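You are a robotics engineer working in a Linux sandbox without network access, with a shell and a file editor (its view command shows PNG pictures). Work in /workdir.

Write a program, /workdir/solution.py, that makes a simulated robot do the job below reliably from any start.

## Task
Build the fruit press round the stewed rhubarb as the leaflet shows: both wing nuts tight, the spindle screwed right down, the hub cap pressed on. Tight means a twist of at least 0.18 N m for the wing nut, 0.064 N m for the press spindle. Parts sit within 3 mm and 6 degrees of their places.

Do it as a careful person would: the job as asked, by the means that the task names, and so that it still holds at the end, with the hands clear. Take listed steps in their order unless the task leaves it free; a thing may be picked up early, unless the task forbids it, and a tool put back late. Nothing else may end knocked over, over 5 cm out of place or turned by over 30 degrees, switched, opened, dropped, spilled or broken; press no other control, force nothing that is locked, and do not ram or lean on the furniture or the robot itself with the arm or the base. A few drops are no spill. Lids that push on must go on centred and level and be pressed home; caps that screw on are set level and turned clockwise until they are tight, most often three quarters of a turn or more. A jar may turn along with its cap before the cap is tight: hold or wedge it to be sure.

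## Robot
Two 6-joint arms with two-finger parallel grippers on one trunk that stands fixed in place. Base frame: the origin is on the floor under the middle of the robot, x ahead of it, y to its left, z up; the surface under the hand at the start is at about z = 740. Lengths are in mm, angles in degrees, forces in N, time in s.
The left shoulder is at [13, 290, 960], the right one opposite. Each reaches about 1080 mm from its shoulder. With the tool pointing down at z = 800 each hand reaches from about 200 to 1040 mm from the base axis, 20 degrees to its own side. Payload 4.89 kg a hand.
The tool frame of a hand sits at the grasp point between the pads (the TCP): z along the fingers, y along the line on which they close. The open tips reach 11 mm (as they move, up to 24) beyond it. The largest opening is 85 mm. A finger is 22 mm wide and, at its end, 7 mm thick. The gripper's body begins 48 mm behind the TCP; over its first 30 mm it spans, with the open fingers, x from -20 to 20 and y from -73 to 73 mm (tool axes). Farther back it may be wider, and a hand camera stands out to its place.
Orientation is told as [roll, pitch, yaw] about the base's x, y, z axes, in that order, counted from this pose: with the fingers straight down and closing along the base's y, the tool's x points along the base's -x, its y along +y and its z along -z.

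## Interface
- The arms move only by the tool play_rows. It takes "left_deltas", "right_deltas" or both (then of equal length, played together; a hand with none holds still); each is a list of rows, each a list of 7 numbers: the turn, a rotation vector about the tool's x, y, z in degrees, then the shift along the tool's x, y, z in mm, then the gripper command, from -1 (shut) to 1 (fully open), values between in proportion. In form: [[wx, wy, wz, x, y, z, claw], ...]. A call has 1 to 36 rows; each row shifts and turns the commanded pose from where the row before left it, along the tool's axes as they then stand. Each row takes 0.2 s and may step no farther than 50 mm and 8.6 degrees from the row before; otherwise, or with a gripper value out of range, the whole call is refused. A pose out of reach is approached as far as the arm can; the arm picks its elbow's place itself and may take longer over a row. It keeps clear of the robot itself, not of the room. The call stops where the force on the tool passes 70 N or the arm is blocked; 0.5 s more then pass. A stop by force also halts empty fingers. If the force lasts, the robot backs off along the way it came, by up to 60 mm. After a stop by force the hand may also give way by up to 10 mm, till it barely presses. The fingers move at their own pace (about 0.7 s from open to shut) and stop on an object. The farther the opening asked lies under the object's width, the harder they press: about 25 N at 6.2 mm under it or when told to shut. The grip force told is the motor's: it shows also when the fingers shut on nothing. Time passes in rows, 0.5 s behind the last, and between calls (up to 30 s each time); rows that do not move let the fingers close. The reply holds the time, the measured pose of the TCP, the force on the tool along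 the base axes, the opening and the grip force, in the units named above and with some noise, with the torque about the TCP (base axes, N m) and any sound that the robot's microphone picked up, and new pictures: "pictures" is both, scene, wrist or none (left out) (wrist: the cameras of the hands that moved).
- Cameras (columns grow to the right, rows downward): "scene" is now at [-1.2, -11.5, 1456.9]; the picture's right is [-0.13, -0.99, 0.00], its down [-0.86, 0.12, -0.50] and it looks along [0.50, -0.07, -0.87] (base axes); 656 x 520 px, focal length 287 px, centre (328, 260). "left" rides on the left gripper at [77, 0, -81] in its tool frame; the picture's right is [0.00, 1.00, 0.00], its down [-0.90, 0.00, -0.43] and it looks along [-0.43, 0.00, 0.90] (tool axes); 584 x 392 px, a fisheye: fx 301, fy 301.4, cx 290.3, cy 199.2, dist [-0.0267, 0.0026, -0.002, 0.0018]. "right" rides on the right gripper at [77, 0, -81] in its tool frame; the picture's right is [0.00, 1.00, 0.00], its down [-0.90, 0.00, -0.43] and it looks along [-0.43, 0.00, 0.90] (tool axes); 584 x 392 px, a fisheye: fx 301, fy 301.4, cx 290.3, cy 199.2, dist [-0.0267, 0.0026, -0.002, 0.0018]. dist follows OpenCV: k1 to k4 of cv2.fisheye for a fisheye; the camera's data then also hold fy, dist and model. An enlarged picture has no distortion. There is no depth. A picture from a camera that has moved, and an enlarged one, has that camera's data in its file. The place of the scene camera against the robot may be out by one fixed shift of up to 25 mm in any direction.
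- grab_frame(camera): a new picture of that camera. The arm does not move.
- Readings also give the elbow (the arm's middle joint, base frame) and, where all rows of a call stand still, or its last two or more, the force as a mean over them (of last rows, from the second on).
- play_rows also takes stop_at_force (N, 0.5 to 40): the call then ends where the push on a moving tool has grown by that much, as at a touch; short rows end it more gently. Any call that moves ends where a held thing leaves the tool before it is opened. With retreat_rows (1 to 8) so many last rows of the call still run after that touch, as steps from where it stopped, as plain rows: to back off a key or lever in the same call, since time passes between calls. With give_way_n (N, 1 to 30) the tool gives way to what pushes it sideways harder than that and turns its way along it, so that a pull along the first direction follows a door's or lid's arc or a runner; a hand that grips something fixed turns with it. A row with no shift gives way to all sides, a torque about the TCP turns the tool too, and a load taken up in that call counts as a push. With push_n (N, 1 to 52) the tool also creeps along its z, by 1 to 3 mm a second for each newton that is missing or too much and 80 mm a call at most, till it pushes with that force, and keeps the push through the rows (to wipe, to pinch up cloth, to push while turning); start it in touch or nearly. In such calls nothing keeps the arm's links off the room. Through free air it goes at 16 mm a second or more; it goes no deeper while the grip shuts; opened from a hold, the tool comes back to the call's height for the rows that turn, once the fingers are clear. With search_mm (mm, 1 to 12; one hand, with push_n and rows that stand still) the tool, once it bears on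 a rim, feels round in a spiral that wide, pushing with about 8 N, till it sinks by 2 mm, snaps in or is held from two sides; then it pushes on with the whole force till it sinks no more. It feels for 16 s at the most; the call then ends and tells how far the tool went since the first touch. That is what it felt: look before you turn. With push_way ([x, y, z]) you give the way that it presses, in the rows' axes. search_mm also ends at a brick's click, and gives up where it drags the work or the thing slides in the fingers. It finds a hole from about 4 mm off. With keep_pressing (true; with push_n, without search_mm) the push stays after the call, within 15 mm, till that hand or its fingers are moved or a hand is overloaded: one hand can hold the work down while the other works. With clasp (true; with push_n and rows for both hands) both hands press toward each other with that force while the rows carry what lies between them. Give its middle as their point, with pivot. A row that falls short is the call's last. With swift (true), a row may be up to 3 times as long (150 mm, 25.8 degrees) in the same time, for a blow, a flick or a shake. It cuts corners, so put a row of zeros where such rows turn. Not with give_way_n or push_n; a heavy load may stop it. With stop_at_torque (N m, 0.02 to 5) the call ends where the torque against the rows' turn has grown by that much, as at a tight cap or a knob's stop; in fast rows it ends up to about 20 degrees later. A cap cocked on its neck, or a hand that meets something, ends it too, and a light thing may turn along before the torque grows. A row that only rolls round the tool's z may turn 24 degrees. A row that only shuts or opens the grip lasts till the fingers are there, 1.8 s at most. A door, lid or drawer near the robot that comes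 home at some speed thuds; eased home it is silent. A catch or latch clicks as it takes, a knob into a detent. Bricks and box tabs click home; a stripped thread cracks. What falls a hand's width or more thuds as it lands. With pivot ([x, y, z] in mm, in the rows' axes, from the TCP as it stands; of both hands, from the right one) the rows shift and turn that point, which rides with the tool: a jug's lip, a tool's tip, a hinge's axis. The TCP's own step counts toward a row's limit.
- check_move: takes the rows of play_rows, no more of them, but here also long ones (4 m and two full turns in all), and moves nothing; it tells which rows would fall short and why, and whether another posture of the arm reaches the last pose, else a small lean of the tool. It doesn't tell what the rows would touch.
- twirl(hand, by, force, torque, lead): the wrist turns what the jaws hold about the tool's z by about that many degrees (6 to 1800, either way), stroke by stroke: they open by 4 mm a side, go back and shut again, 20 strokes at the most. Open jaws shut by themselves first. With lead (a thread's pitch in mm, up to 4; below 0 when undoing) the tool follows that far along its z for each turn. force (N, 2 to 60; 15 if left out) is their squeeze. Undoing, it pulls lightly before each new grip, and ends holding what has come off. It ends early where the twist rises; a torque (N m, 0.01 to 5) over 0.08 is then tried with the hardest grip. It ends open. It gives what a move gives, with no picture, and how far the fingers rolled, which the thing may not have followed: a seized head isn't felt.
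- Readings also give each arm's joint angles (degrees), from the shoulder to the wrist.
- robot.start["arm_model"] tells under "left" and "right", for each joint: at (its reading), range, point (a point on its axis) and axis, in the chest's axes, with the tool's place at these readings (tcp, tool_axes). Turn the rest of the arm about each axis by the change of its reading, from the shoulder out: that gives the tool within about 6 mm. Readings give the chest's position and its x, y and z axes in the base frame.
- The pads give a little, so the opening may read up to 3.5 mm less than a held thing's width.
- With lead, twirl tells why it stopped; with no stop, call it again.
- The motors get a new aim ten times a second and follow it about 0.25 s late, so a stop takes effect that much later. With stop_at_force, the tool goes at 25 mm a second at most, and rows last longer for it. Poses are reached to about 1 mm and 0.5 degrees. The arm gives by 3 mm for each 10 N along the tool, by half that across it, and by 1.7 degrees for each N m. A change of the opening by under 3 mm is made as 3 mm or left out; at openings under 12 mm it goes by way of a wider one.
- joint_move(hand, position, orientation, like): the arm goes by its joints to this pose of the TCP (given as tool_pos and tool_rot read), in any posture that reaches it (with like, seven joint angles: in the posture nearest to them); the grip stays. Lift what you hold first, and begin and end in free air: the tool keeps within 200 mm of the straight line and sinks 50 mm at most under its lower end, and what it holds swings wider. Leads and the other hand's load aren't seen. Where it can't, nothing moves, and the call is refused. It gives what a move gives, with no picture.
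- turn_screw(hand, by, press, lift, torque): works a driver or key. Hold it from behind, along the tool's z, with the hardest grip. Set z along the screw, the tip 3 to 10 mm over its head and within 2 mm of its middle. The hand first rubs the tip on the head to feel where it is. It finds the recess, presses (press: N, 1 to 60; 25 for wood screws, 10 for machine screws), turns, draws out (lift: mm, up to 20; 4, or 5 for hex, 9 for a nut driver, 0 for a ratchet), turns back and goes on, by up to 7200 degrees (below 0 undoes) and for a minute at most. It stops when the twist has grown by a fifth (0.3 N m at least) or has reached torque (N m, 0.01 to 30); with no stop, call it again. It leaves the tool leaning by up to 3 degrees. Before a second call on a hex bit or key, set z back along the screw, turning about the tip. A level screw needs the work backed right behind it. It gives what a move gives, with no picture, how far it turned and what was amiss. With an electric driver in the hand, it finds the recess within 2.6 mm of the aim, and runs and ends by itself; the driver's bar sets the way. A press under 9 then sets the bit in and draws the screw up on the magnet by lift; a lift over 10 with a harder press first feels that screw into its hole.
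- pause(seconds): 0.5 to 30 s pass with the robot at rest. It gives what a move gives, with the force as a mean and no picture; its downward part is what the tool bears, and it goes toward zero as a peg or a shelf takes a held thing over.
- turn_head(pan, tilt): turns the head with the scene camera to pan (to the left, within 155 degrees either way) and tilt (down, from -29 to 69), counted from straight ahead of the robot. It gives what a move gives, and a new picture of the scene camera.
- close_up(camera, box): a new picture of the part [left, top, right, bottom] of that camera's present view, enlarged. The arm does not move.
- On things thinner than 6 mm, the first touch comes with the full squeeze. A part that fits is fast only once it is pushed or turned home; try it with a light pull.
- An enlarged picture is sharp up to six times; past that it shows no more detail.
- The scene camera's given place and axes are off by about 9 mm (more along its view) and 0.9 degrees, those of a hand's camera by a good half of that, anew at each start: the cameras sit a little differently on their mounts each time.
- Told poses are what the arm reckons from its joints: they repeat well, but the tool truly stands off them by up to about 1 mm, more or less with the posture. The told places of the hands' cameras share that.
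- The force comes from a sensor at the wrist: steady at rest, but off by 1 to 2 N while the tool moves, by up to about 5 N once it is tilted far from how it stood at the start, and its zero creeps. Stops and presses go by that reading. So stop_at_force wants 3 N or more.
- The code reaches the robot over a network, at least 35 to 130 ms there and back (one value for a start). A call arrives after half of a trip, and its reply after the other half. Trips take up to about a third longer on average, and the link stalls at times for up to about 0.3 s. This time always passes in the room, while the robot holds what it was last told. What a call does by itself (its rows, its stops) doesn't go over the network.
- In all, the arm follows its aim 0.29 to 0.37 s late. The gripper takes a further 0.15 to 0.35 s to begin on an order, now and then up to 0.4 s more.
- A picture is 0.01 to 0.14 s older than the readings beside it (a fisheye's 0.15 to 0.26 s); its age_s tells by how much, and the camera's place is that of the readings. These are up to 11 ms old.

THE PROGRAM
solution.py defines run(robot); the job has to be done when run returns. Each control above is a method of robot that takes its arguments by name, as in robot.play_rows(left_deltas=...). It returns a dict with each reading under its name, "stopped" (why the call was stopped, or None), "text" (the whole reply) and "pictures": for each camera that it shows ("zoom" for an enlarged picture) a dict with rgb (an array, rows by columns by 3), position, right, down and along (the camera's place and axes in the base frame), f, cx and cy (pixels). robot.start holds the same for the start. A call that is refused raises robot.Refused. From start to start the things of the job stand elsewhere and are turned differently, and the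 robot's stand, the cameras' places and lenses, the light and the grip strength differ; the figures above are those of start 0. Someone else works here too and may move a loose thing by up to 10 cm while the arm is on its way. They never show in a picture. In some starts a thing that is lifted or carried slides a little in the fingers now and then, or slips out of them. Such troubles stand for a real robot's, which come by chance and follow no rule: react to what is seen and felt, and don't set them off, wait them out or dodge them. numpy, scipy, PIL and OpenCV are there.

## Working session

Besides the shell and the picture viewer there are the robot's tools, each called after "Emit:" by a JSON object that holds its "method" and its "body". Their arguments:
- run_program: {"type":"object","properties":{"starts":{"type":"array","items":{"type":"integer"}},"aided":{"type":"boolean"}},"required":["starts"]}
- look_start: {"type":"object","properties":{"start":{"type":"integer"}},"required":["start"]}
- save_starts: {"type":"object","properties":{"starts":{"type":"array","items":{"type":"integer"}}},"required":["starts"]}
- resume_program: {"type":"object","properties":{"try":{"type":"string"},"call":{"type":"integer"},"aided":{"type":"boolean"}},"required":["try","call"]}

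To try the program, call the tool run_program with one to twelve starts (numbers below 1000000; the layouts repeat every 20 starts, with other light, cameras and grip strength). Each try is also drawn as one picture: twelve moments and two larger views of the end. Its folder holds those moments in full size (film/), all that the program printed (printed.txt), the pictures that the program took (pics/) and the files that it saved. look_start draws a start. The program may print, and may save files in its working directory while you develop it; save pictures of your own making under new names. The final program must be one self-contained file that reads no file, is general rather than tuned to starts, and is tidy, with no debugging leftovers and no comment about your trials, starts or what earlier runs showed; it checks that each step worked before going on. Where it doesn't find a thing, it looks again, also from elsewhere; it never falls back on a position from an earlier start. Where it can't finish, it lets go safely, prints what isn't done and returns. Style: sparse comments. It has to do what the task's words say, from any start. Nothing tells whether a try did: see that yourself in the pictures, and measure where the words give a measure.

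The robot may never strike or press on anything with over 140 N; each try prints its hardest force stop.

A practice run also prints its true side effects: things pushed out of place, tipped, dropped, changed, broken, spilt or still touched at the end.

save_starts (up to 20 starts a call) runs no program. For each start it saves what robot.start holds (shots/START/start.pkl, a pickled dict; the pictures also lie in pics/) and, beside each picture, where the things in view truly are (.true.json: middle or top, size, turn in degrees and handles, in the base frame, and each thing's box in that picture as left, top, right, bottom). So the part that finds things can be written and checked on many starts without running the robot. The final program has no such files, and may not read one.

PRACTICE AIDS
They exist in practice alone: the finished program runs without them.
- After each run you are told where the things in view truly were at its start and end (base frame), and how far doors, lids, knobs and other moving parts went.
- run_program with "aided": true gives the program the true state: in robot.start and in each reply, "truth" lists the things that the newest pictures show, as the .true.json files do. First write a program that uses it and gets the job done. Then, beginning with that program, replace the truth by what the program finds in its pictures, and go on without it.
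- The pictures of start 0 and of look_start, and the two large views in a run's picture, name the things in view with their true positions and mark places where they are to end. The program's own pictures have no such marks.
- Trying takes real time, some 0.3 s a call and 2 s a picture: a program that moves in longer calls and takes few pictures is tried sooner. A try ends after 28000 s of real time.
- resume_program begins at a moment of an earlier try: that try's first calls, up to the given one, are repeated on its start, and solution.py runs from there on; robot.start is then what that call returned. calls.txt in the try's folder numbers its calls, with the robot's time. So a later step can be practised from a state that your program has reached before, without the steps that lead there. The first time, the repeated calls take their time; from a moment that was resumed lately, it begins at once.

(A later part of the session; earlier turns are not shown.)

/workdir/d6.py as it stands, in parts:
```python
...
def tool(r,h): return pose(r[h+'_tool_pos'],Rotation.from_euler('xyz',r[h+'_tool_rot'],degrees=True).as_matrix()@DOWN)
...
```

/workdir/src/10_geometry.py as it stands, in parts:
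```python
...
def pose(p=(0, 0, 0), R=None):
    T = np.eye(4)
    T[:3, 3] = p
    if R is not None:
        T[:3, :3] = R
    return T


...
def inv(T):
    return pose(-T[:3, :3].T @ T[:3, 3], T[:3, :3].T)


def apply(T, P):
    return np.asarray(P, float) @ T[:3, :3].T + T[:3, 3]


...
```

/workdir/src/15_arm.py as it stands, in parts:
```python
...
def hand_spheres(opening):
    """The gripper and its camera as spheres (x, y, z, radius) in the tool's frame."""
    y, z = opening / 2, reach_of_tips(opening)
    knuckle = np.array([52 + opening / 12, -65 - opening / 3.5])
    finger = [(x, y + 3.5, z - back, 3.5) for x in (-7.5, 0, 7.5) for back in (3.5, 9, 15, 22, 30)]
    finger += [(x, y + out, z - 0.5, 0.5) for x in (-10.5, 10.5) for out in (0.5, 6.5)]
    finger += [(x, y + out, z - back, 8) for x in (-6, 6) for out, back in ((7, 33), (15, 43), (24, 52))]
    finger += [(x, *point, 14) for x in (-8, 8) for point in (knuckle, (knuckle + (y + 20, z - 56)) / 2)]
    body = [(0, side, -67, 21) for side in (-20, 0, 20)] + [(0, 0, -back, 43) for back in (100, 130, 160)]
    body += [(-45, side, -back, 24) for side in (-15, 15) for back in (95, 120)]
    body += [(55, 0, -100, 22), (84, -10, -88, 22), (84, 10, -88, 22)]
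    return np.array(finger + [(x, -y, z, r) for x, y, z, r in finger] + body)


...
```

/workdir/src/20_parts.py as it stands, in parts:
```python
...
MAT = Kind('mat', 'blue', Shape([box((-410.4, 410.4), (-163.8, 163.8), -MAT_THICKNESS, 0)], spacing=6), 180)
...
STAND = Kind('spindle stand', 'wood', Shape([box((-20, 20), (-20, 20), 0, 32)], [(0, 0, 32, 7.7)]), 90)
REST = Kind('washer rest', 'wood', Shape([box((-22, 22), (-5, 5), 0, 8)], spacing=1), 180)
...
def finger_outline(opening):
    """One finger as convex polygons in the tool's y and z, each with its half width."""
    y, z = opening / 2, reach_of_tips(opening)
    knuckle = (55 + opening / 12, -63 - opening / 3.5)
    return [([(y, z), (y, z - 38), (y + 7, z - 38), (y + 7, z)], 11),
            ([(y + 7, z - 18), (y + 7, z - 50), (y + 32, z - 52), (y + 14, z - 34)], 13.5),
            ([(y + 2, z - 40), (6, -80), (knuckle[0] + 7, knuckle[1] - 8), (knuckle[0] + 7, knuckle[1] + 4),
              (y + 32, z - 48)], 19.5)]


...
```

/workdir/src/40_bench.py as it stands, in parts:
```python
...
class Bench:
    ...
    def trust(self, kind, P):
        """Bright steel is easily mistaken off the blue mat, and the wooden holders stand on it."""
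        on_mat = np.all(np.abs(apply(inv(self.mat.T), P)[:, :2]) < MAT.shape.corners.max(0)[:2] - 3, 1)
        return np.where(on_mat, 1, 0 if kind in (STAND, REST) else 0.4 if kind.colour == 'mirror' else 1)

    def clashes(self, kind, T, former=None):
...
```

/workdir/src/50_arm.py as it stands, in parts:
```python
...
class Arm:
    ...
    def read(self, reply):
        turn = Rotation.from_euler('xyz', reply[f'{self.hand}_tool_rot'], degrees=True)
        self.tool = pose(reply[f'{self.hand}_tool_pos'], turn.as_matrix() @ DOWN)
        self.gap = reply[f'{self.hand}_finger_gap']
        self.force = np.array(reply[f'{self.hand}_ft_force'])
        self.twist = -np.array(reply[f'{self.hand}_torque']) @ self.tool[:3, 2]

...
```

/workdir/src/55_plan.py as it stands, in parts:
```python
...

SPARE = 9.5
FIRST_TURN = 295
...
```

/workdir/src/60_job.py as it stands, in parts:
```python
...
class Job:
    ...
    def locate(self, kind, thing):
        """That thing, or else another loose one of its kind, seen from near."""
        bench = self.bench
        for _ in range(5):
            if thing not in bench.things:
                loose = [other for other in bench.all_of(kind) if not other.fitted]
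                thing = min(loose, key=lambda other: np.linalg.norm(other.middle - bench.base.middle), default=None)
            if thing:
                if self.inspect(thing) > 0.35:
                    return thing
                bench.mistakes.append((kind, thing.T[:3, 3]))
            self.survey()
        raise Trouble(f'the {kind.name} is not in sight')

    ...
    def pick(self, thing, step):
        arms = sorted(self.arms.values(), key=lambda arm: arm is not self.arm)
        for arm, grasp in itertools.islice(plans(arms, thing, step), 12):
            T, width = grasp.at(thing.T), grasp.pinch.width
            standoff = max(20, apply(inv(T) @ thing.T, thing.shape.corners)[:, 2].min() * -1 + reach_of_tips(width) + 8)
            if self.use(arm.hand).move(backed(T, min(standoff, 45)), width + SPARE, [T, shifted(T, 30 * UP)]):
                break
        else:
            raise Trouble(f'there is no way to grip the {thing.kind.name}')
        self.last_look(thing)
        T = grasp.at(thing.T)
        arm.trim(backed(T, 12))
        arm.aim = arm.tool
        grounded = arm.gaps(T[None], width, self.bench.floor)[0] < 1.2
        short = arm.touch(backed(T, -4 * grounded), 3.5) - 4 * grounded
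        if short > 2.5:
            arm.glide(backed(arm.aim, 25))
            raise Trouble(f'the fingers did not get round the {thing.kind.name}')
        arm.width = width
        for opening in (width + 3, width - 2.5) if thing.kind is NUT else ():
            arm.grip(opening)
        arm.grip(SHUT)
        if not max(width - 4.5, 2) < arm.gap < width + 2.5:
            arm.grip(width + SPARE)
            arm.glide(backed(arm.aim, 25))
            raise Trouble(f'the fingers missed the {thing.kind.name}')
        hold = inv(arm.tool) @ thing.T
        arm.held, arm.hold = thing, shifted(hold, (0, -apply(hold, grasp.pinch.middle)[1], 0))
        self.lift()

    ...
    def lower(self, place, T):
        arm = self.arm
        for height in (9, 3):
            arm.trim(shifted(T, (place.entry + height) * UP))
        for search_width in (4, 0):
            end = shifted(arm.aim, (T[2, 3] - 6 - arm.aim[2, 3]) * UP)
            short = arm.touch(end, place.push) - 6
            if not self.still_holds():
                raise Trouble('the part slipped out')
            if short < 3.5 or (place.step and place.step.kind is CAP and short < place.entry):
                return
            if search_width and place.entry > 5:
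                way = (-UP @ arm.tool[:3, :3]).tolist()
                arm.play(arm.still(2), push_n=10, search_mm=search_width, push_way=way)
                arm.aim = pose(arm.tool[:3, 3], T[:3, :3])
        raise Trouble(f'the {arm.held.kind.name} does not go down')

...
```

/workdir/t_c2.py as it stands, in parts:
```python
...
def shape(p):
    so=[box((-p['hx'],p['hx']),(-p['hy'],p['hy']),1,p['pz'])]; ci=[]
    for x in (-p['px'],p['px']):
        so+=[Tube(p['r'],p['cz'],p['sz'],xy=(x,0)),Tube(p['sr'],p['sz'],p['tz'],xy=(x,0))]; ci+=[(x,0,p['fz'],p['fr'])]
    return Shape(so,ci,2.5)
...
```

```bash
cd /workdir && cat src/90_debug.py build.py mock.py t_plan.py t_survey.py t_log.py lg.sh
```

```text
# ---------------------------------------------------------------- DEBUG (development builds only)
import time, pickle, traceback, base64, os
np.set_printoptions(precision=1, suppress=True, linewidth=200)
LOG = open('log.txt', 'w')
DBG = dict(t=0, calls=0, job=None, shots=[], t0=time.time())
def log(*a): print('%7.1f %4d' % (DBG['t'], DBG['calls']), *a, file=LOG, flush=True)
def ps(T):
    return '%s tilt %.1f yaw %.1f' % (T[:3, 3], tilt_of(T), yaw_of(T))
class Spy:
    def __init__(s, robot): s.r = robot; s.start = robot.start; s.Refused = robot.Refused
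    def __getattr__(s, name):
        f = getattr(s.r, name)
        def call(**kw):
            r = f(**kw); DBG['calls'] += 1; DBG['t'] = r.get('time', DBG['t']) or DBG['t']; DBG['reply'] = r
            if name == 'check_move' and 'short' in r['text']: log('   check:', r['text'][:200])
            if name in ('play_rows', 'pause'):
                h = DBG['job'].arm.hand if name == 'pause' else [k for k in kw if k.endswith('_deltas')][0][:-7]
                opts = {k: v for k, v in kw.items() if not k.endswith('_deltas')}
                extra = [l[:220] for l in r['text'].split('\n') if l.strip() and not l.startswith(('time', 'left_', 'right_', 'chest', 'head pan', 'left joints', 'right joints', 'stops so far'))]
                if opts or r['stopped'] or extra or VERBOSE:
                    log('     .', h[0], len(kw.get(h + '_deltas', [])), opts, r[h + '_tool_pos'], r[h + '_tool_rot'], 'F', r[h + '_ft_force'], 'T', r[h + '_torque'], 'gap', r[h + '_finger_gap'], r[h + '_gripper_force'], ('STOP ' + r['stopped'][:150]) if r['stopped'] else '', [e for e in extra if not (r['stopped'] and r['stopped'][:30] in e)] or '')
            return r
        return call
VERBOSE = True
def wrap_method(cls, name, before=None, after=None):
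    f = getattr(cls, name)
    def g(self, *a, **k):
        c = before(self, *a, **k) if before else None
        try: r = f(self, *a, **k)
        except Trouble as e:
            if not getattr(e, 'logged', 0): log('TROUBLE in', name, ':', e); e.logged = 1
            raise
        if after: after(self, r, c, *a, **k)
        return r
    setattr(cls, name, g)
def draw(view, items, tag):
    im = view.rgb[..., ::-1].copy()
    for shape, T in items:
        for u in view.outline(shape, T)[1]: cv2.circle(im, (int(round(u[0] * 8)), int(round(u[1] * 8))), 6, (0, 255, 0), -1, cv2.LINE_AA, 3)
    cv2.putText(im, '%d %s' % (view.call, tag), (4, 18), 0, .6, (0, 255, 255), 2)
    cv2.imwrite('o%04d_%s.jpg' % (view.call, tag.split()[0]), im, [cv2.IMWRITE_JPEG_QUALITY, 85])
def keep(self, view, c, *a, **k):
    view.call = DBG['calls']; DBG['shots'].append(view); DBG['shots'] = DBG['shots'][-8:]
    job = DBG['job']
    pickle.dump(dict(rgb=view.rgb, tool=view.tool, mount=view.mount.copy(), in_tool=view.in_tool, f=view.f, centre=view.centre, gap=self.gap, hand=self.hand, hold=self.hold if self.held else None,
                     held=self.held and self.held.kind.name, things=[(t.kind.name, t.T, t.fitted) for t in self.bench.things], mat=self.bench.mat.T, base=self.base, done=job.done), open('v%04d.pkl' % view.call, 'wb')) if SAVE_VIEWS else None
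SAVE_VIEWS = True
wrap_method(Arm, 'look', after=keep)
def after_inspect(self, share, T0, thing):
    log('inspect', thing.kind.name, '%.2f' % share, ps(thing.T), 'moved %.1f %.1f' % apart(T0, thing.T), 'miss %.1f %.1f %.1f' % STEPS[self.done].miss(thing.T, self.arm.base))
    for v in DBG['shots'][-2:]: draw(v, [(thing.shape, thing.T)], 'inspect %.2f' % share)
wrap_method(Job, 'inspect', lambda s, t: t.T, after_inspect)
_ll = Job.last_look
def last_look(self, thing):
    T0 = thing.T
    try: _ll(self, thing)
    finally:
        v = DBG['shots'][-1]; sh = support([v], thing.shape, thing.T); log('last look %.2f' % sh, ps(thing.T), 'moved %.1f %.1f' % apart(T0, thing.T)); draw(v, [(thing.shape, thing.T)], 'last %.2f' % sh)
Job.last_look = last_look
def after_hold(self, r, H0):
    a = self.arm; v = DBG['shots'][-1]; sh = support([v], a.held.shape, a.tool @ a.hold); m = a.held.shape.middle
    log('hold %.2f' % sh, 'shift', apply(a.hold, m) - apply(H0, m), 'turn', rotvec(a.hold[:3, :3] @ H0[:3, :3].T), 'gap', a.gap); draw(v, [(a.held.shape, a.tool @ a.hold)], 'hold %.2f' % sh)
wrap_method(Job, 'check_hold', lambda s: s.arm.hold, after_hold)
def after_survey(self, r, c):
    for t in self.bench.things:
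        if not t.fitted: log('  found', t.kind.name, t.middle, 'tilt %.0f yaw %.0f' % (tilt_of(t.T), yaw_of(t.T)))
    for v in among(DBG['shots'][-6:], []): draw(v, [(t.shape, t.T) for t in self.bench.things + [self.bench.mat]], 'survey')
wrap_method(Job, 'survey', lambda s: log('SURVEY'), after_survey)
def after_cal(self, r, c, arm):
    log('calibrated', arm.hand, ps(arm.base), 'mount', apply(arm.mount, LENS) - LENS, rotvec(arm.mount[:3, :3]), ['%.2f' % support([v], BASE.shape, arm.base) for v in DBG['shots'][-5:]])
    for v in DBG['shots'][-5:]: draw(v, [(BASE.shape, arm.base)], 'cal')
wrap_method(Job, 'calibrate_camera', after=after_cal)
def state(job):
    ts = lambda L: [(t.kind.name, t.T, t.fitted) for t in L]
    return dict(things=ts(job.bench.things), room=[t.T for t in job.bench.room], mat=job.bench.mat.T, done=job.done, hand=job.arm.hand, surveys=job.surveys,
                arms={h: (a.mount, a.base, a.aim, a.opening, a.camera.in_tool, a.camera.f, a.camera.centre, a.camera.dist) for h, a in job.arms.items()})
def before_step(self, step):
    log('=== STEP', self.done, step.kind.name, 'wall %.0f cpu %.0f' % (time.time() - DBG['t0'], time.process_time()))
    pickle.dump(dict(state(self), calls=DBG['calls']), open('state%02d.pkl' % self.done, 'wb'))
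    if self.done >= STOP_AT: raise SystemExit
wrap_method(Job, 'fit_part', before_step)
for n in ('pick', 'put', 'lower', 'start_thread', 'take_for_turning', 'screw_down', 'tighten', 'press_home', 'recover', 'lift', 'locate'):
    wrap_method(Job, n, lambda s, *a, n=n, **k: log('-', n, s.arm.hand))
_plans = plans
def plans(arms, thing, step):
    for arm, g in _plans(arms, thing, step):
        log('plan', arm.hand, 'pinch', g.pinch.middle, 'facing', g.facing, 'lean', g.lean, 'depth', g.depth, ps(g.at(thing.T))); yield arm, g
STOP_AT = 99
RESUME = None
_Job_init = Job.__init__
def job_init(self, robot):
    DBG['job'] = self
    if RESUME: robot.start = dict(robot.start, pictures={h: robot.r.grab_frame(camera=h)['pictures'][h] for h in SIDE})
    _Job_init(self, robot)
    if not RESUME: return
    S = pickle.loads(base64.b64decode(RESUME)); b = self.bench; kinds = {k.name: k for k in [*KIT, BASE]}; DBG['calls'] = S['calls'] + 2
    for name, T, fitted in S['things']: b.things.append(Thing(kinds[name], T)); b.things[-1].fitted = fitted
    self.furnish(b.things.pop(0).T, S['mat'], S['room'][1]); b.things.insert(0, b.things.pop()); b.unseen = []
    self.done, self.arm, self.surveys = S['done'], self.arms[S['hand']], S['surveys']
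    for h, (m, base, aim, op, it, f, c, d) in S['arms'].items():
        a = self.arms[h]; a.mount[:] = m; a.base, a.aim, a.opening = base, aim, op
    self.build = self.assemble
Job.__init__ = job_init
_run = run
def run(robot):
    try: _run(Spy(robot))
    except SystemExit: pass
    except Exception: log(traceback.format_exc()); print(traceback.format_exc()[-600:])
    log('END done', DBG['job'].done, 'wall %.0f cpu %.0f' % (time.time() - DBG['t0'], time.process_time()))
"""python3 build.py [final] | [stop=N] [resume=runs/xxx/stateNN.pkl] [extra=file.py]"""
import sys,glob,base64,pickle
a=dict(x.split('=') for x in sys.argv[1:] if '=' in x)
files=sorted(glob.glob('/workdir/src/[0-8]*.py'))
s=''.join(open(f).read() for f in files)
if 'final' not in sys.argv:
    s+=open('/workdir/src/90_debug.py').read()
    if 'stop' in a: s+='STOP_AT = %s\n'%a['stop']
    if 'noviews' in sys.argv: s+='SAVE_VIEWS = False\n'
    if 'resume' in a:
        raw=open(a['resume'],'rb').read(); s+='RESUME = %r\n'%base64.b64encode(raw); print('resume at call',pickle.loads(raw)['calls'])
    if 'extra' in a: s+=open(a['extra']).read()
open('/workdir/solution.py','w').write(s); print(len(s.split('\n')),'lines')
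from dev import *
import json,time
G=load('10','15','20','30','35','36','40','50','55','60'); globals().update(G)
NAME={'cross beam':BEAM,'half-round board':BOARD,'pressing block':BLOCK,'pressure pad':PAD,'spacer collar':COLLAR,'thick washer':WASHER,'juice pan':PAN,'press basket':BASKET,'hand wheel':WHEEL,'press spindle':SPINDLE,'wing nut':NUT}
def truth(s):
    th={}
    for c in ('scene','left','right'):
        for t in json.load(open(f'/workdir/shots/{s%20}/pics/000_{c}.true.json'))['things']: th[(t['name'],tuple(t['centre']))]=t
    return list(th.values())
class Refused(Exception): pass
class Mock:
    Refused=Refused
    def __init__(m,s):
        m.start=pickle.load(open(f'shots/{s}/start.pkl','rb')); m.t=0; m.calls=0; m.gap={h:85 for h in SIDE}
        m.T={h:pose(m.start[h+'_tool_pos'],Rotation.from_euler('xyz',m.start[h+'_tool_rot'],degrees=True).as_matrix()@DOWN) for h in SIDE}
    def reply(m,stopped=None):
        r=dict(stopped=stopped,text='')
        for h in SIDE:
            r[h+'_tool_pos']=m.T[h][:3,3].copy(); r[h+'_tool_rot']=Rotation.from_matrix(m.T[h][:3,:3]@DOWN).as_euler('xyz',degrees=True)
            r[h+'_finger_gap']=m.gap[h]; r[h+'_ft_force']=[0,0,-10]; r[h+'_torque']=[0,0,0]
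        return r
    def play_rows(m,**k):
        h=[x for x in k if x.endswith('deltas')][0][:-7]; rows=np.array(k[h+'_deltas']); assert len(rows)<=36
        for r in rows:
            assert np.linalg.norm(r[3:6])<=50 and (np.linalg.norm(r[:3])<=8.6 or (abs(r[2])<=24 and not r[[0,1,3,4,5]].any())),r
            m.T[h]=m.T[h]@pose(r[3:6],from_rotvec(r[:3])); m.gap[h]=(r[6]+1)*42.5 if r[6]>-1 else m.job.arms[h].width
            if not within_reach(h,m.T[h][None],5)[0]: print('   out of reach',m.T[h][:3,3],solve_arm(h,m.T[h][None])[0])
        m.t+=0.2*len(rows)+0.6; m.calls+=1; return m.reply()
    def check_move(m,**k): assert len(list(k.values())[0])<=36; m.calls+=1; return dict(text='ok')
    def pause(m,seconds): m.t+=seconds; return m.reply()
def touch(self,T,force,step=4):
    short=6 if self.held else 0
    if not self.held and self.gaps(T[None],self.gap,self.bench.floor)[0]<-1: short=4
    self.glide(shifted(T,-short*unit(T[:3,3]-self.aim[:3,3])),step); return short
Arm.touch=touch; Arm.look=lambda s,p,size:type('V',(),{})()
def inspect(self,thing):
    self.close_looks(thing)
    if not thing.fitted and thing.bottom<760 and 0<tilt_of(thing.T)<30 and getattr(thing,'put',0): thing.T=thing.kind.resting(rot('z',yaw_of(thing.T)),thing.middle[:2],749)
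    if thing.kind is NUT and thing.bottom<760 and tilt_of(thing.T)>95 and getattr(thing,'put',0): thing.T=thing.kind.resting(rot('z',yaw_of(thing.T))@LYING,thing.middle[:2],749)
    return 1
Job.inspect=inspect; Job.last_look=lambda s,t:None; Job.check_hold=lambda s:None
_turn=Job.turn
Job.turn=lambda s,thing,thread,*a,**k:_turn(s,thing,thread,*a,**k) or thing.T[2,3]<749+thread.seat
Job.tighten=lambda *a:True
_lower=Job.lower
def lower(s,place,T):
    s.arm.held.put=1
    if not place.step or tilt_of(T)<175: print('  [%s->%s tilt %.0f]'%(s.arm.held.kind.name.split()[-1],'own' if place.step else T[:2,3].round(),180-tilt_of(T)),end='')
    _lower(s,place,T)
Job.lower=lower
_plans=G['plans']
def plans(arms,thing,step):
    for arm,g in _plans(arms,thing,step):
        if g.lean or g.pinch.rough or arm is not arms[0]: print('  (%s %s lean %d depth %.1f%s)'%(thing.kind.name.split()[-1],arm.hand,g.lean,g.depth,' rough' if g.pinch.rough else ''),end='')
        yield arm,g
G['plans']=plans
_rec=Job.recover
def rec(s,step): print('  TROUBLE',sys.exc_info()[1]); _rec(s,step)
Job.recover=rec
def setup(s):
    m=Mock(s); job=m.job=Job(m); tr=truth(s); w=[t for t in tr if 'washer' in t['name']]
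    B=np.array([w[0]['centre'][0]-55,max(t['centre'][1] for t in w)+170,749.]); b=job.bench
    for a in job.arms.values(): a.park(); a.base=flat(*B,-90)
    job.furnish(flat(*B,-90),flat(*(B+(44,2,0)),-90),flat(B[0]+260,B[1]-50,740,-90))
    for hand in SIDE:
        arm=job.use(hand); sg=-SIDE[hand]
        for point,distance,yaw,tilt in [((0,0,40),270,0,0),((0,0,60),270,-60,10),((0,0,60),270,70,20),((-POST,0,150),190,30,35),((POST,0,150),190,-30,35)]:
            arm.visit(apply(b.base.T,point),distance,(tilt,tilt-15),(sg*yaw,sg*yaw/2,0))
    for hand,x in [('right',60),('right',350),('left',-270)]:
        for y in (-24,146): job.use(hand).visit(apply(b.mat.T,(x,y,0)),320,(0,-15,15),(0,-20,20))
    b.unseen=[]
    for t in tr:
        k=NAME[t['name']]; tilt=t['tilt'] if not(k is BLOCK and t['tilt']>80) else 0
        R=rot('z',t['yaw']+(90 if k is BLOCK or (k in(SPINDLE,COLLAR) and tilt) else 0))@rot('x',tilt if tilt>60 else 0)
        if k is SPINDLE and tilt: R=rot('z',t['yaw']+90)@LYING
        c=np.array(t['centre'],float); T=pose(c-R@k.shape.middle,R); th=Thing(k,T); g=b.ground(c[:2])
        if k is not WASHER: th.T=shifted(T,(max(g,b.ground(c[:2]+8),b.ground(c[:2]-8))-th.bottom)*UP)
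        b.things.append(th)
        if k is WASHER: b.things.append(Thing(REST,flat(*c[:2],749,0))); th.T[2,3]=757
    b.things.append(Thing(STAND,flat(*(B+(150,-180,0)))))
    cap=Thing(CAP,flat(*(B+(50,-330,0)))); cap.T=flat(*b.free_spots(cap)[0]); b.things.append(cap)
    return m,job
if __name__=='__main__':
  for s in map(int,sys.argv[1:]):
    t0=time.time(); m,job=setup(s); print(s,'setup %.0fs cpu %.0f'%(m.t,time.time()-t0),end='')
    try: job.assemble(); job.leave()
    except Trouble as e: print('FAILED',e)
    print('\n   done',job.done,'sim %.0f calls %d cpu %.0f'%(m.t,m.calls,time.time()-t0),flush=True)
from mock import *
def why(job,kind,step):
    b=job.bench
    for th in b.all_of(kind):
        print(' ',kind.name,th.middle,'tilt %.0f yaw %.0f bottom %.1f'%(tilt_of(th.T),yaw_of(th.T),th.bottom),'near:',[(o.kind.name.split()[-1],round(o.distance(apply(th.T,th.shape.cloud)).min())) for o in b.others(th)+b.room if o.distance(apply(th.T,th.shape.cloud)).min()<30])
        for h,arm in job.arms.items():
            g=grasps(arm,th); print('    ',h,len(g),sorted({(x.lean,x.pinch.rough) for _,x in g}))
for a in sys.argv[1:]:
    s,k=a.split(':'); m,job=setup(int(s)); print(s); why(job,G[k],None)
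"""python3 t_survey.py runglob [verbose kinds]: redo the survey offline and compare with truth"""
from mock import *
KINDS={k.name:k for k in [*KIT,BASE]}
def load_view(f,mount=None):
    d=pickle.load(open(f,'rb')); F=d['tool']@d['in_tool']
    v=View(dict(rgb=d['rgb'],right=F[:3,0],down=F[:3,1],along=F[:3,2],position=F[:3,3],f=d['f'][0],cx=d['centre'][0]+.5,cy=d['centre'][1]+.5),d['tool'],d['mount'],[(fingers(round(d['gap'])),d['tool'])]); v.d=d; v.call=int(f[-8:-4]); return v
def bench_of(S):
    j=Job.__new__(Job); j.bench=Bench(); j.furnish(S['things'][0][1],S['mat'],S['room'][1]); return j.bench
def judge(s,things):
    tr=truth(s); bad=[]
    for k,n in KIT.items():
        got=[t for t in things if t.kind is k]
        if len(got)<n: bad.append('%s missing'%k.name)
        for t in got:
            c=[np.linalg.norm(t.middle-x['centre']) for x in tr if NAME[x['name']] is k]
            if c and min(c)>8: bad.append('%s off %.0f at %s'%(k.name,min(c),t.middle.round()))
    return bad
if __name__=='__main__':
  for d in sorted(glob.glob('runs/%s'%sys.argv[1])):
    s=int(d.split('start')[1]); S=pickle.load(open(d+'/state00.pkl','rb')); b=bench_of(S); t0=time.time()
    views=[load_view(f.replace('/o0','/v0').replace('_survey.jpg','.pkl')) for f in sorted(glob.glob(d+'/o*_survey.jpg'))[:6]]
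    ad=b.detect; tr=truth(s); marg=[]
    def adopt(views,kind,*a):
        found=ad(views,kind,*a); C=[x['centre'] for x in tr if NAME[x['name']] is kind] or ([np.add(x['centre'],(0,0,-5)) for x in tr if 'washer' in x['name']] if kind is REST else [apply(found[0][1],kind.shape.middle)])
        dist=[min(np.linalg.norm(apply(T,kind.shape.middle)-c) for c in C) for _,T in found]
        good=[max([sc for sc,T in found if np.linalg.norm(apply(T,kind.shape.middle)-c)<9],default=0) for c in C]; false=max([sc for (sc,_),e in zip(found,dist) if e>25],default=0)
        if min(good)<1.6*false or min(good)<0.3: marg.append('%s %.2f/%.2f'%(kind.name.split()[-1],min(good),false))
        if kind.name.split()[-1] in sys.argv[2:]: print('   ',kind.name,[('%.2f'%sc,apply(T,kind.shape.middle).round().tolist(),round(tilt_of(T)),round(e)) for (sc,T),e in list(zip(found,dist))[:7]])
        return found
    b.detect=adopt; b.take_stock(views)
    print(s,judge(s,b.things),marg,'%.0fs'%(time.time()-t0),flush=True)
    S['things']=[(t.kind.name,t.T,t.fitted) for t in b.things]; S['mat']=b.mat.T; os.makedirs('states',exist_ok=True); pickle.dump(S,open('states/%d.pkl'%(s%20),'wb'))
    if 'draw' in sys.argv: sheet([overlay(v,[(t.shape,t.T) for t in b.things]) for v in among(views,[])],'pics/s%d.png'%s,3,584)
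import sys,glob,re,collections
import numpy as np
st=collections.defaultdict(list)
for d in sorted(glob.glob('runs/%s_start*'%sys.argv[1]),key=lambda d:int(d.split('start')[1])):
    L=open(d+'/log.txt').read().split('\n'); step=''; out=[]; last=None
    for l in L:
        b=l[13:]
        if b.startswith('=== STEP'): step=' '.join(b.split(' wall')[0].split()[2:]); name=' '.join(step.split()[1:])
        elif 'TROUBLE' in b or b.startswith('SURVEY') and step or 'limit' in b or 'Traceback' in l:
            m='[%s] %s'%(step,b.replace('TROUBLE in ','')[:70] if 'limit' not in b else 'FORCE LIMIT')
            if last and last[0]==m: last[1]+=1
            else: last=[m,1,l[8:12].strip()]; out.append(last)
        for key in ('inspect','last look','hold'):
            if b.startswith(key): st[key,name].append(float(re.search(r' (\d\.\d\d) ',b).group(1)))
    print(d.split('start')[1],L[-2][:8].strip(),L[-2][13:],'|','; '.join('%s@%s%s'%(m,c,' x%d'%n if n>1 else '') for m,n,c in out[:9]))
if 'stats' in sys.argv:
    for k,v in sorted(st.items()): print(k,len(v),np.percentile(v,[0,10,50,100]).round(2))
#!/bin/bash
# lg.sh RUN START FROM TO : log lines by call number
awk -v a=$3 -v b=$4 '{c=substr($0,9,4)+0} c>=a&&c<=b' runs/$1_start$2/log.txt | grep -v "  found" | sed -e 's/stopped in row//; s/ hand)//; s/, /,/g; s/  */ /g; s/{} //' | cut -c1-${5:-190}
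```

```bash
cd /workdir && python3 - <<'E'
import re
def sub(f,a,b):
    s=open(f).read(); assert s.count(a)==1,(f,a,s.count(a)); open(f,'w').write(s.replace(a,b))
sub('src/20_parts.py',"""            ([(y + 7, z - 18), (y + 7, z - 50), (y + 32, z - 52), (y + 14, z - 34)], 13.5),
""","""            ([(y + 7, z - 12.5), (y + 7, z - 40), (y + 19, z - 40), (y + 15.5, z - 20), (y + 12.5, z - 12.5)], 8),
            ([(y + 7, z - 18), (y + 7, z - 50), (y + 32, z - 52), (y + 14, z - 34)], 13.5),
""")
sub('src/15_arm.py',"""    finger += [(x, y + out, z - back, 8) for x""","""    finger += [(x, y + out, z - back, 4.5) for x in (-3, 3) for out, back in ((8, 17), (10.5, 22), (11.5, 28))]
    finger += [(x, y + out, z - back, 8) for x""")
sub('src/55_plan.py',"SPARE = 9.5","SPARE = 7.5")
sub('src/60_job.py',"< arm.gap < width + 2.5:","< arm.gap < width + 3.5:")
sub('src/60_job.py',"arm.aim = pose(arm.tool[:3, 3], T[:3, :3])","arm.aim = arm.tool")
sub('src/40_bench.py','''        """Bright steel is easily mistaken off the blue mat, and the wooden holders stand on it."""
        on_mat = np.all(np.abs(apply(inv(self.mat.T), P)[:, :2]) < MAT.shape.corners.max(0)[:2] - 3, 1)
        return np.where(on_mat, 1, 0 if kind in (STAND, REST) else 0.4 if kind.colour == 'mirror' else 1)
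''','''        """Parts lie on the blue mat or near it; off it, bright steel and wood are easily mistaken."""
        off = (np.abs(apply(inv(self.mat.T), P)[:, :2]) - MAT.shape.corners.max(0)[:2]).max(1)
        beside = 0 if kind in (STAND, REST) else 0.4 if kind.colour == 'mirror' else 1
        return np.where(off < -3, 1, beside / (1 + ((off - kind.shape.reach).clip(0) / 90) ** 2))
''')
E
python3 t_log.py 016 | cut -c1-330; cat t_truth2.py | head -30
```

```text
50 609.5 END done 10 wall 828 cpu 71 | [9 cross beam] put : the arm fell short@335
51 586.3 END done 3 wall 786 cpu 104 | [1 basket] pick : the fingers missed the basket@99 x2; [1 basket] put : stopped in row 5 (left hand): the held thing left the tool; the @129; [1 basket] pick : the fingers missed the basket@144 x2; [3 half-round board] pick : there is no way to grip the half-round board@255 x9; [3 half-roun
52 629.2 END done 10 wall 826 cpu 72 | [1 basket] pick : the fingers missed the basket@100
53 579.5 END done 10 wall 784 cpu 71 | 
54 670.0 END done 10 wall 868 cpu 100 | [7 spacer collar] pick : the spacer collar has moved@265; [7 spacer collar] SURVEY@271
55 625.6 END done 7 wall 770 cpu 83 | [7 spacer collar] pick : the fingers did not get round the spacer collar@269; [7 spacer collar] FORCE LIMIT@280 x2; [7 spacer collar] pick : the fingers did not get round the spacer collar@292 x7; [7 spacer collar] fit_part : the fingers did not get round the spacer collar@364
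56 642.2 END done 6 wall 830 cpu 122 | [1 basket] pick : the fingers missed the basket@99 x2; [6 pressure pad] pick : there is no way to grip the pressure pad@275 x9; [6 pressure pad] fit_part : there is no way to grip the pressure pad@329
57 566.2 END done 10 wall 755 cpu 70 | 
58 552.3 END done 10 wall 751 cpu 71 | 
59 635.8 END done 10 wall 869 cpu 74 | 
import json,glob,collections
by=collections.defaultdict(list)
for s in range(20):
    th={}
    for c in ('scene','left','right'):
        for t in json.load(open(f'shots/{s}/pics/000_{c}.true.json'))['things']:
            th[(t['name'],tuple(t['centre']))]=t
    for k,t in sorted(th.items()):
        by[t['name']].append((s,t))
for n,l in by.items():
    print(n,len(l), set(tuple(t['size']) for s,t in l))
    print('; '.join(f"{s}:{int(t['centre'][0])},{int(t['centre'][1])},{int(t['centre'][2])} y{int(t['yaw'])}"+(f" t{t['tilt']}" if t['tilt'] else '') for s,t in l))
```

```bash
cd /workdir && sed -i 's/if self.inspect(thing) > 0.35:/if self.inspect(thing) > 0.42:/' src/60_job.py && python3 build.py
```

```text
1836 lines
```

Emit:
{"method": "run_program", "body": {"starts": [61,62,65,72,78,79]}}

```text
start 61: the program ran to its end; ended at 1128 s after 664 calls; force stops 0; side effects: none; picture: runs/017_start61/film.png
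truly, at the start (base frame, mm): juice pan middle [415.0, 165.0, 761.0], turned -90.0 degrees; press basket middle [580.0, 165.0, 786.0], turned -90.0 degrees; half-round board middle [388.0, 302.0, 764.0], turned 137.0 degrees; pressing block middle [409.0, -294.0, 759.0], turned -103.0 degrees; spacer collar middle [541.0, -423.0, 761.0], turned 47.0 degrees; thick washer middle [495.0, -230.0, 758.0], turned -90.0 degrees; half-round board middle [603.0, 314.0, 764.0], turned -177.0 degrees; pressing block middle [369.0, -453.0, 759.0], turned 172.0 degrees; spacer collar middle [455.0, -425.0, 761.0], turned -94.0 degrees; thick washer middle [495.0, -290.0, 758.0], turned -90.0 degrees; pressure pad middle [411.0, -366.0, 756.0], turned -88.0 degrees; cross beam middle [600.0, -60.0, 759.0], turned -90.0 degrees; hand wheel middle [585.0, -340.0, 759.0], turned -90.0 degrees; wing nut middle [507.0, -366.0, 757.0], turned -44.0 degrees; wing nut middle [452.0, -485.0, 748.0], turned 21.0 degrees; press spindle middle [557.0, -263.0, 764.0], turned 94.0 degrees
truly, at the end (base frame, mm): juice pan middle [440.0, -61.0, 785.0], turned -29.0 degrees; press basket middle [441.0, -59.0, 814.0], turned -50.0 degrees; half-round board middle [464.0, -61.0, 837.0], turned -90.0 degrees; pressing block middle [440.0, -39.0, 863.0], turned -90.0 degrees; spacer collar middle [441.0, -160.0, 887.0], turned 77.0 degrees; thick washer middle [441.0, 40.0, 920.0], turned -60.0 degrees; half-round board middle [418.0, -60.0, 837.0], turned 90.0 degrees; pressing block middle [440.0, -81.0, 863.0], turned -90.0 degrees; spacer collar middle [441.0, 40.0, 887.0], turned -34.0 degrees; thick washer middle [440.0, -159.0, 920.0], turned -75.0 degrees; pressure pad middle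 [440.0, -60.0, 880.0], turned -58.0 degrees; cross beam middle [440.0, -59.0, 909.0], turned -90.0 degrees; hand wheel middle [585.0, -340.0, 759.0], turned -90.0 degrees; wing nut middle [440.0, 40.0, 933.0], turned 66.0 degrees; wing nut middle [452.0, -485.0, 748.0], turned 21.0 degrees; press spindle middle [558.0, -263.0, 764.0], turned 31.0 degrees
Stopped: the fingers did not get round the wing nut
Not fitted: wing nut, spindle, hand wheel, hub cap

start 62: the program ran to its end; ended at 701 s after 424 calls; force stops 1, the hardest at 70 N; side effects: none; picture: runs/017_start62/film.png
truly, at the start (base frame, mm): juice pan middle [300.0, 209.0, 761.0], turned -173.0 degrees; press basket middle [480.0, 215.0, 786.0], turned -90.0 degrees; half-round board middle [305.0, 349.0, 764.0], turned 0.0 degrees; pressing block middle [227.0, 9.0, 759.0], turned 3.0 degrees; spacer collar middle [224.0, -323.0, 761.0], turned -37.0 degrees; thick washer middle [395.0, -180.0, 758.0], turned -90.0 degrees; half-round board middle [529.0, 346.0, 764.0], turned -93.0 degrees; pressing block middle [326.0, -281.0, 759.0], turned 178.0 degrees; spacer collar middle [240.0, -373.0, 761.0], turned -123.0 degrees; thick washer middle [395.0, -240.0, 758.0], turned -90.0 degrees; pressure pad middle [367.0, -451.0, 747.0], turned 0.0 degrees; cross beam middle [500.0, -10.0, 759.0], turned -90.0 degrees; hand wheel middle [485.0, -290.0, 759.0], turned -90.0 degrees; wing nut middle [279.0, -248.0, 757.0], turned -12.0 degrees; wing nut middle [292.0, -431.0, 748.0], turned 78.0 degrees; press spindle middle [490.0, -190.0, 797.0], turned -90.0 degrees
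truly, at the end (base frame, mm): juice pan middle [339.0, -10.0, 785.0], turned 150.0 degrees; press basket middle [340.0, -11.0, 814.0], turned -30.0 degrees; half-round board middle [363.0, -11.0, 837.0], turned -89.0 degrees; pressing block middle [339.0, 10.0, 863.0], turned -90.0 degrees; spacer collar middle [340.0, 90.0, 887.0], turned 38.0 degrees; thick washer middle [510.0, -109.0, 750.0], turned -90.0 degrees; half-round board middle [317.0, -10.0, 837.0], turned 90.0 degrees; pressing block middle [338.0, -30.0, 863.0], turned -89.0 degrees; spacer collar middle [340.0, -109.0, 887.0], turned -168.0 degrees; thick washer middle [395.0, -240.0, 758.0], turned -90.0 degrees; pressure pad middle [341.0, -10.0, 880.0], turned 81.0 degrees; cross beam middle [340.0, -9.0, 909.0], turned -90.0 degrees; hand wheel middle [485.0, -290.0, 759.0], turned -90.0 degrees; wing nut middle [277.0, -247.0, 757.0], turned -12.0 degrees; wing nut middle [292.0, -431.0, 748.0], turned 78.0 degrees; press spindle middle [490.0, -190.0, 797.0], turned -90.0 degrees
Stopped: the washer does not go down
Not fitted: washer, washer, wing nut, wing nut, spindle, hand wheel, hub cap

start 65: the program ran to its end; ended at 729 s after 417 calls; force stops 0; side effects: none; picture: runs/017_start65/film.png
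truly, at the start (base frame, mm): juice pan middle [426.0, 161.0, 761.0], turned 100.0 degrees; press basket middle [580.0, 165.0, 786.0], turned -90.0 degrees; half-round board middle [493.0, 312.0, 764.0], turned 93.0 degrees; pressing block middle [347.0, -233.0, 759.0], turned 135.0 degrees; spacer collar middle [403.0, -497.0, 750.0], turned 170.0 degrees; thick washer middle [495.0, -230.0, 758.0], turned -90.0 degrees; half-round board middle [592.0, 318.0, 764.0], turned -72.0 degrees; pressing block middle [358.0, -441.0, 759.0], turned 4.0 degrees; spacer collar middle [575.0, -450.0, 761.0], turned 157.0 degrees; thick washer middle [495.0, -290.0, 758.0], turned -90.0 degrees; pressure pad middle [378.0, -329.0, 756.0], turned 94.0 degrees; cross beam middle [616.0, -44.0, 759.0], turned 106.0 degrees; hand wheel middle [585.0, -340.0, 759.0], turned -90.0 degrees; wing nut middle [456.0, -346.0, 757.0], turned 146.0 degrees; wing nut middle [478.0, -443.0, 757.0], turned -155.0 degrees; press spindle middle [553.0, -224.0, 764.0], turned 68.0 degrees
truly, at the end (base frame, mm): juice pan middle [441.0, -60.0, 785.0], turned 31.0 degrees; press basket middle [440.0, -60.0, 814.0], turned -30.0 degrees; half-round board middle [464.0, -60.0, 837.0], turned -90.0 degrees; pressing block middle [439.0, -40.0, 863.0], turned 90.0 degrees; spacer collar middle [440.0, -161.0, 887.0], turned 51.0 degrees; thick washer middle [494.0, -221.0, 756.0], turned -133.0 degrees; half-round board middle [417.0, -60.0, 837.0], turned 91.0 degrees; pressing block middle [439.0, -80.0, 863.0], turned 90.0 degrees; spacer collar middle [440.0, 40.0, 887.0], turned -143.0 degrees; thick washer middle [495.0, -290.0, 758.0], turned -90.0 degrees; pressure pad middle [440.0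, -59.0, 880.0], turned 124.0 degrees; cross beam middle [440.0, -59.0, 909.0], turned 90.0 degrees; hand wheel middle [585.0, -340.0, 759.0], turned -90.0 degrees; wing nut middle [454.0, -344.0, 757.0], turned 146.0 degrees; wing nut middle [476.0, -444.0, 757.0], turned -155.0 degrees; press spindle middle [551.0, -223.0, 764.0], turned 157.0 degrees
Stopped: there is no way to grip the washer
Not fitted: washer, washer, wing nut, wing nut, spindle, hand wheel, hub cap

start 72: the program ran to its end; ended at 1157 s after 690 calls; force stops 1, the hardest at 73 N; side effects: none; picture: runs/017_start72/film.png
truly, at the start (base frame, mm): juice pan middle [315.0, 115.0, 761.0], turned -90.0 degrees; press basket middle [472.0, 129.0, 786.0], turned -12.0 degrees; half-round board middle [313.0, 257.0, 764.0], turned -171.0 degrees; pressing block middle [370.0, -554.0, 755.0], turned -36.0 degrees; spacer collar middle [298.0, -463.0, 761.0], turned -118.0 degrees; thick washer middle [395.0, -280.0, 758.0], turned -90.0 degrees; half-round board middle [454.0, 261.0, 764.0], turned 35.0 degrees; pressing block middle [241.0, -546.0, 750.0], turned 83.0 degrees; spacer collar middle [519.0, -548.0, 752.0], turned -94.0 degrees; thick washer middle [395.0, -340.0, 758.0], turned -90.0 degrees; pressure pad middle [285.0, -407.0, 756.0], turned -90.0 degrees; cross beam middle [500.0, -110.0, 759.0], turned -90.0 degrees; hand wheel middle [485.0, -390.0, 759.0], turned -90.0 degrees; wing nut middle [375.0, -398.0, 757.0], turned 56.0 degrees; wing nut middle [356.0, -474.0, 757.0], turned -13.0 degrees; press spindle middle [490.0, -290.0, 797.0], turned -90.0 degrees
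truly, at the end (base frame, mm): juice pan middle [341.0, -110.0, 785.0], turned -151.0 degrees; press basket middle [342.0, -111.0, 814.0], turned 10.0 degrees; half-round board middle [364.0, -110.0, 837.0], turned -90.0 degrees; pressing block middle [341.0, -89.0, 863.0], turned 89.0 degrees; spacer collar middle [340.0, -10.0, 887.0], turned 47.0 degrees; thick washer middle [340.0, -9.0, 920.0], turned -60.0 degrees; half-round board middle [317.0, -110.0, 837.0], turned 90.0 degrees; pressing block middle [340.0, -130.0, 863.0], turned -89.0 degrees; spacer collar middle [341.0, -210.0, 887.0], turned -49.0 degrees; thick washer middle [341.0, -210.0, 920.0], turned 74.0 degrees; pressure pad middle [340.0, -109.0, 880.0], turned 3.0 degrees; cross beam middle [341.0, -111.0, 909.0], turned -90.0 degrees; hand wheel middle [485.0, -390.0, 759.0], turned -90.0 degrees; wing nut middle [411.0, -434.0, 757.0], turned 35.0 degrees; wing nut middle [354.0, -473.0, 757.0], turned -14.0 degrees; press spindle middle [490.0, -290.0, 797.0], turned -90.0 degrees
Stopped: stopped in row 1 (right hand): the force on the tool passed its limit at 73 N (the readings are from after the stop); the commanded pose is now the measured one
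Not fitted: wing nut, wing nut, spindle, hand wheel, hub cap

start 78: the program ran to its end; ended at 1865 s after 1058 calls; force stops 0; side effects: none; picture: runs/017_start78/film.png
truly, at the start (base frame, mm): juice pan middle [389.0, 210.0, 761.0], turned 169.0 degrees; press basket middle [583.0, 197.0, 786.0], turned 95.0 degrees; half-round board middle [407.0, 366.0, 764.0], turned -121.0 degrees; pressing block middle [429.0, -181.0, 759.0], turned 97.0 degrees; spacer collar middle [470.0, -451.0, 752.0], turned 19.0 degrees; thick washer middle [495.0, -180.0, 758.0], turned -90.0 degrees; half-round board middle [560.0, 360.0, 764.0], turned -32.0 degrees; pressing block middle [395.0, -240.0, 759.0], turned -90.0 degrees; spacer collar middle [353.0, -451.0, 752.0], turned 105.0 degrees; thick washer middle [495.0, -240.0, 758.0], turned -90.0 degrees; pressure pad middle [321.0, -372.0, 756.0], turned 117.0 degrees; cross beam middle [600.0, -10.0, 759.0], turned -90.0 degrees; hand wheel middle [608.0, -284.0, 759.0], turned -168.0 degrees; wing nut middle [455.0, -284.0, 757.0], turned 42.0 degrees; wing nut middle [527.0, -402.0, 757.0], turned -31.0 degrees; press spindle middle [600.0, -149.0, 764.0], turned 7.0 degrees
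truly, at the end (base frame, mm): juice pan middle [441.0, -9.0, 785.0], turned 90.0 degrees; press basket middle [442.0, -10.0, 814.0], turned 110.0 degrees; half-round board middle [465.0, -10.0, 837.0], turned -90.0 degrees; pressing block middle [439.0, 10.0, 863.0], turned 90.0 degrees; spacer collar middle [441.0, 91.0, 887.0], turned 81.0 degrees; thick washer middle [441.0, 90.0, 920.0], turned -75.0 degrees; half-round board middle [418.0, -10.0, 837.0], turned 90.0 degrees; pressing block middle [439.0, -30.0, 863.0], turned -90.0 degrees; thick washer middle [440.0, -109.0, 920.0], turned -75.0 degrees; pressure pad middle [440.0, -9.0, 880.0], turned 176.0 degrees; cross beam middle [441.0, -9.0, 909.0], turned -90.0 degrees; hand wheel middle [441.0, -10.0, 964.0], turned -149.0 degrees; wing nut middle [440.0, 90.0, 933.0], turned 67.0 degrees; wing nut middle [440.0, -110.0, 933.0], turned -138.0 degrees; press spindle middle [441.0, -9.0, 936.0], turned 25.0 degrees; hub cap middle [441.0, -9.0, 984.0], turned 107.0 degrees
Stopped: the arm fell short
Not fitted: hub cap

start 79: the program ran to its end; ended at 1132 s after 593 calls; force stops 0; side effects: none; picture: runs/017_start79/film.png
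truly, at the start (base frame, mm): juice pan middle [365.0, 165.0, 761.0], turned -90.0 degrees; press basket middle [530.0, 165.0, 786.0], turned -90.0 degrees; half-round board middle [355.0, 299.0, 764.0], turned 0.0 degrees; pressing block middle [339.0, -272.0, 759.0], turned -178.0 degrees; spacer collar middle [371.0, -457.0, 761.0], turned 59.0 degrees; thick washer middle [445.0, -230.0, 758.0], turned -90.0 degrees; half-round board middle [556.0, 279.0, 764.0], turned 145.0 degrees; pressing block middle [297.0, -489.0, 750.0], turned 75.0 degrees; spacer collar middle [495.0, -425.0, 761.0], turned 3.0 degrees; thick washer middle [445.0, -290.0, 758.0], turned -90.0 degrees; pressure pad middle [289.0, -390.0, 756.0], turned -179.0 degrees; cross beam middle [550.0, -60.0, 759.0], turned -90.0 degrees; hand wheel middle [523.0, -338.0, 759.0], turned 165.0 degrees; wing nut middle [431.0, -382.0, 757.0], turned -153.0 degrees; wing nut middle [452.0, -485.0, 748.0], turned 32.0 degrees; press spindle middle [566.0, -212.0, 764.0], turned 68.0 degrees
truly, at the end (base frame, mm): juice pan middle [389.0, -60.0, 785.0], turned -29.0 degrees; press basket middle [390.0, -60.0, 814.0], turned -50.0 degrees; half-round board middle [413.0, -60.0, 837.0], turned -91.0 degrees; pressing block middle [389.0, -40.0, 863.0], turned -90.0 degrees; spacer collar middle [390.0, -160.0, 887.0], turned 104.0 degrees; thick washer middle [442.0, -237.0, 760.0], turned 0.0 degrees; half-round board middle [367.0, -60.0, 837.0], turned 90.0 degrees; pressing block middle [389.0, -80.0, 863.0], turned -90.0 degrees; spacer collar middle [390.0, 40.0, 887.0], turned 63.0 degrees; thick washer middle [390.0, 41.0, 920.0], turned -44.0 degrees; pressure pad middle [390.0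, -59.0, 880.0], turned -134.0 degrees; cross beam middle [390.0, -60.0, 909.0], turned -90.0 degrees; hand wheel middle [523.0, -338.0, 759.0], turned 165.0 degrees; wing nut middle [431.0, -382.0, 757.0], turned -153.0 degrees; wing nut middle [452.0, -485.0, 748.0], turned 32.0 degrees; press spindle middle [566.0, -212.0, 764.0], turned 68.0 degrees
Stopped: there is no way to grip the washer
Not fitted: washer, wing nut, wing nut, spindle, hand wheel, hub cap
```

```bash
cd /workdir && python3 t_log.py 017 | cut -c1-700; grep -n "=== STEP 1[0-9]" runs/017_start78/log.txt
```

```text
61 1127.9 END done 13 wall 1613 cpu 131 | [13 wing nut] pick : the fingers did not get round the wing nut@566 x9; [13 wing nut] fit_part : the fingers did not get round the wing nut@662
62 701.3 END done 10 wall 902 cpu 85 | [3 half-round board] lift : stopped in row 5 (left hand): the held thing left the tool; the@154; [5 pressing block] pick : the pressing block has moved@225; [6 pressure pad] FORCE LIMIT@265 x2; [10 washer] lower : the washer does not go down@410 x2
65 728.8 END done 10 wall 895 cpu 84 | [10 washer] pick : the fingers missed the washer@359 x2; [10 washer] pick : there is no way to grip the washer@379 x7; [10 washer] fit_part : there is no way to grip the washer@415
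72 1157.2 END done 12 wall 1562 cpu 157 | [6 pressure pad] pick : the pressure pad has moved@238; [6 pressure pad] SURVEY@244; [11 washer] pick : the fingers missed the washer@423; [12 wing nut] FORCE LIMIT@496 x3
78 1865.0 END done 16 wall 2866 cpu 159 | [11 washer] lower : the washer does not go down@389; [13 wing nut] inspect : the arm fell short@577; [14 spindle] screw_down : the arm fell short@870; [16 hub cap] press_home : the arm fell short@957 x8; [16 hub cap] fit_part : the arm fell short@1056
79 1132.0 END done 11 wall 1329 cpu 212 | [2 half-round board] put : stopped in row 5 (left hand): the held thing left the tool; the @130; [10 washer] pick : the fingers missed the washer@372; [10 washer] SURVEY@378; [10 washer] pick : there is no way to grip the washer@404; [10 washer] SURVEY@410; [11 washer] SURVEY@464 x3; [11 washer] pick : there is no way to grip the washer@542 x9; [11 washer] fit_part : there is no way to grip the washer@591
326:  594.2  340 === STEP 10 washer wall 756 cpu 79
354:  641.6  368 === STEP 11 washer wall 819 cpu 80
418:  720.8  427 === STEP 12 wing nut wall 948 cpu 83
577: 1010.1  575 === STEP 13 wing nut wall 1522 cpu 100
766: 1344.0  750 === STEP 14 spindle wall 2118 cpu 124
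917: 1607.3  894 === STEP 15 hand wheel wall 2541 cpu 147
945: 1651.4  922 === STEP 16 hub cap wall 2592 cpu 150
```

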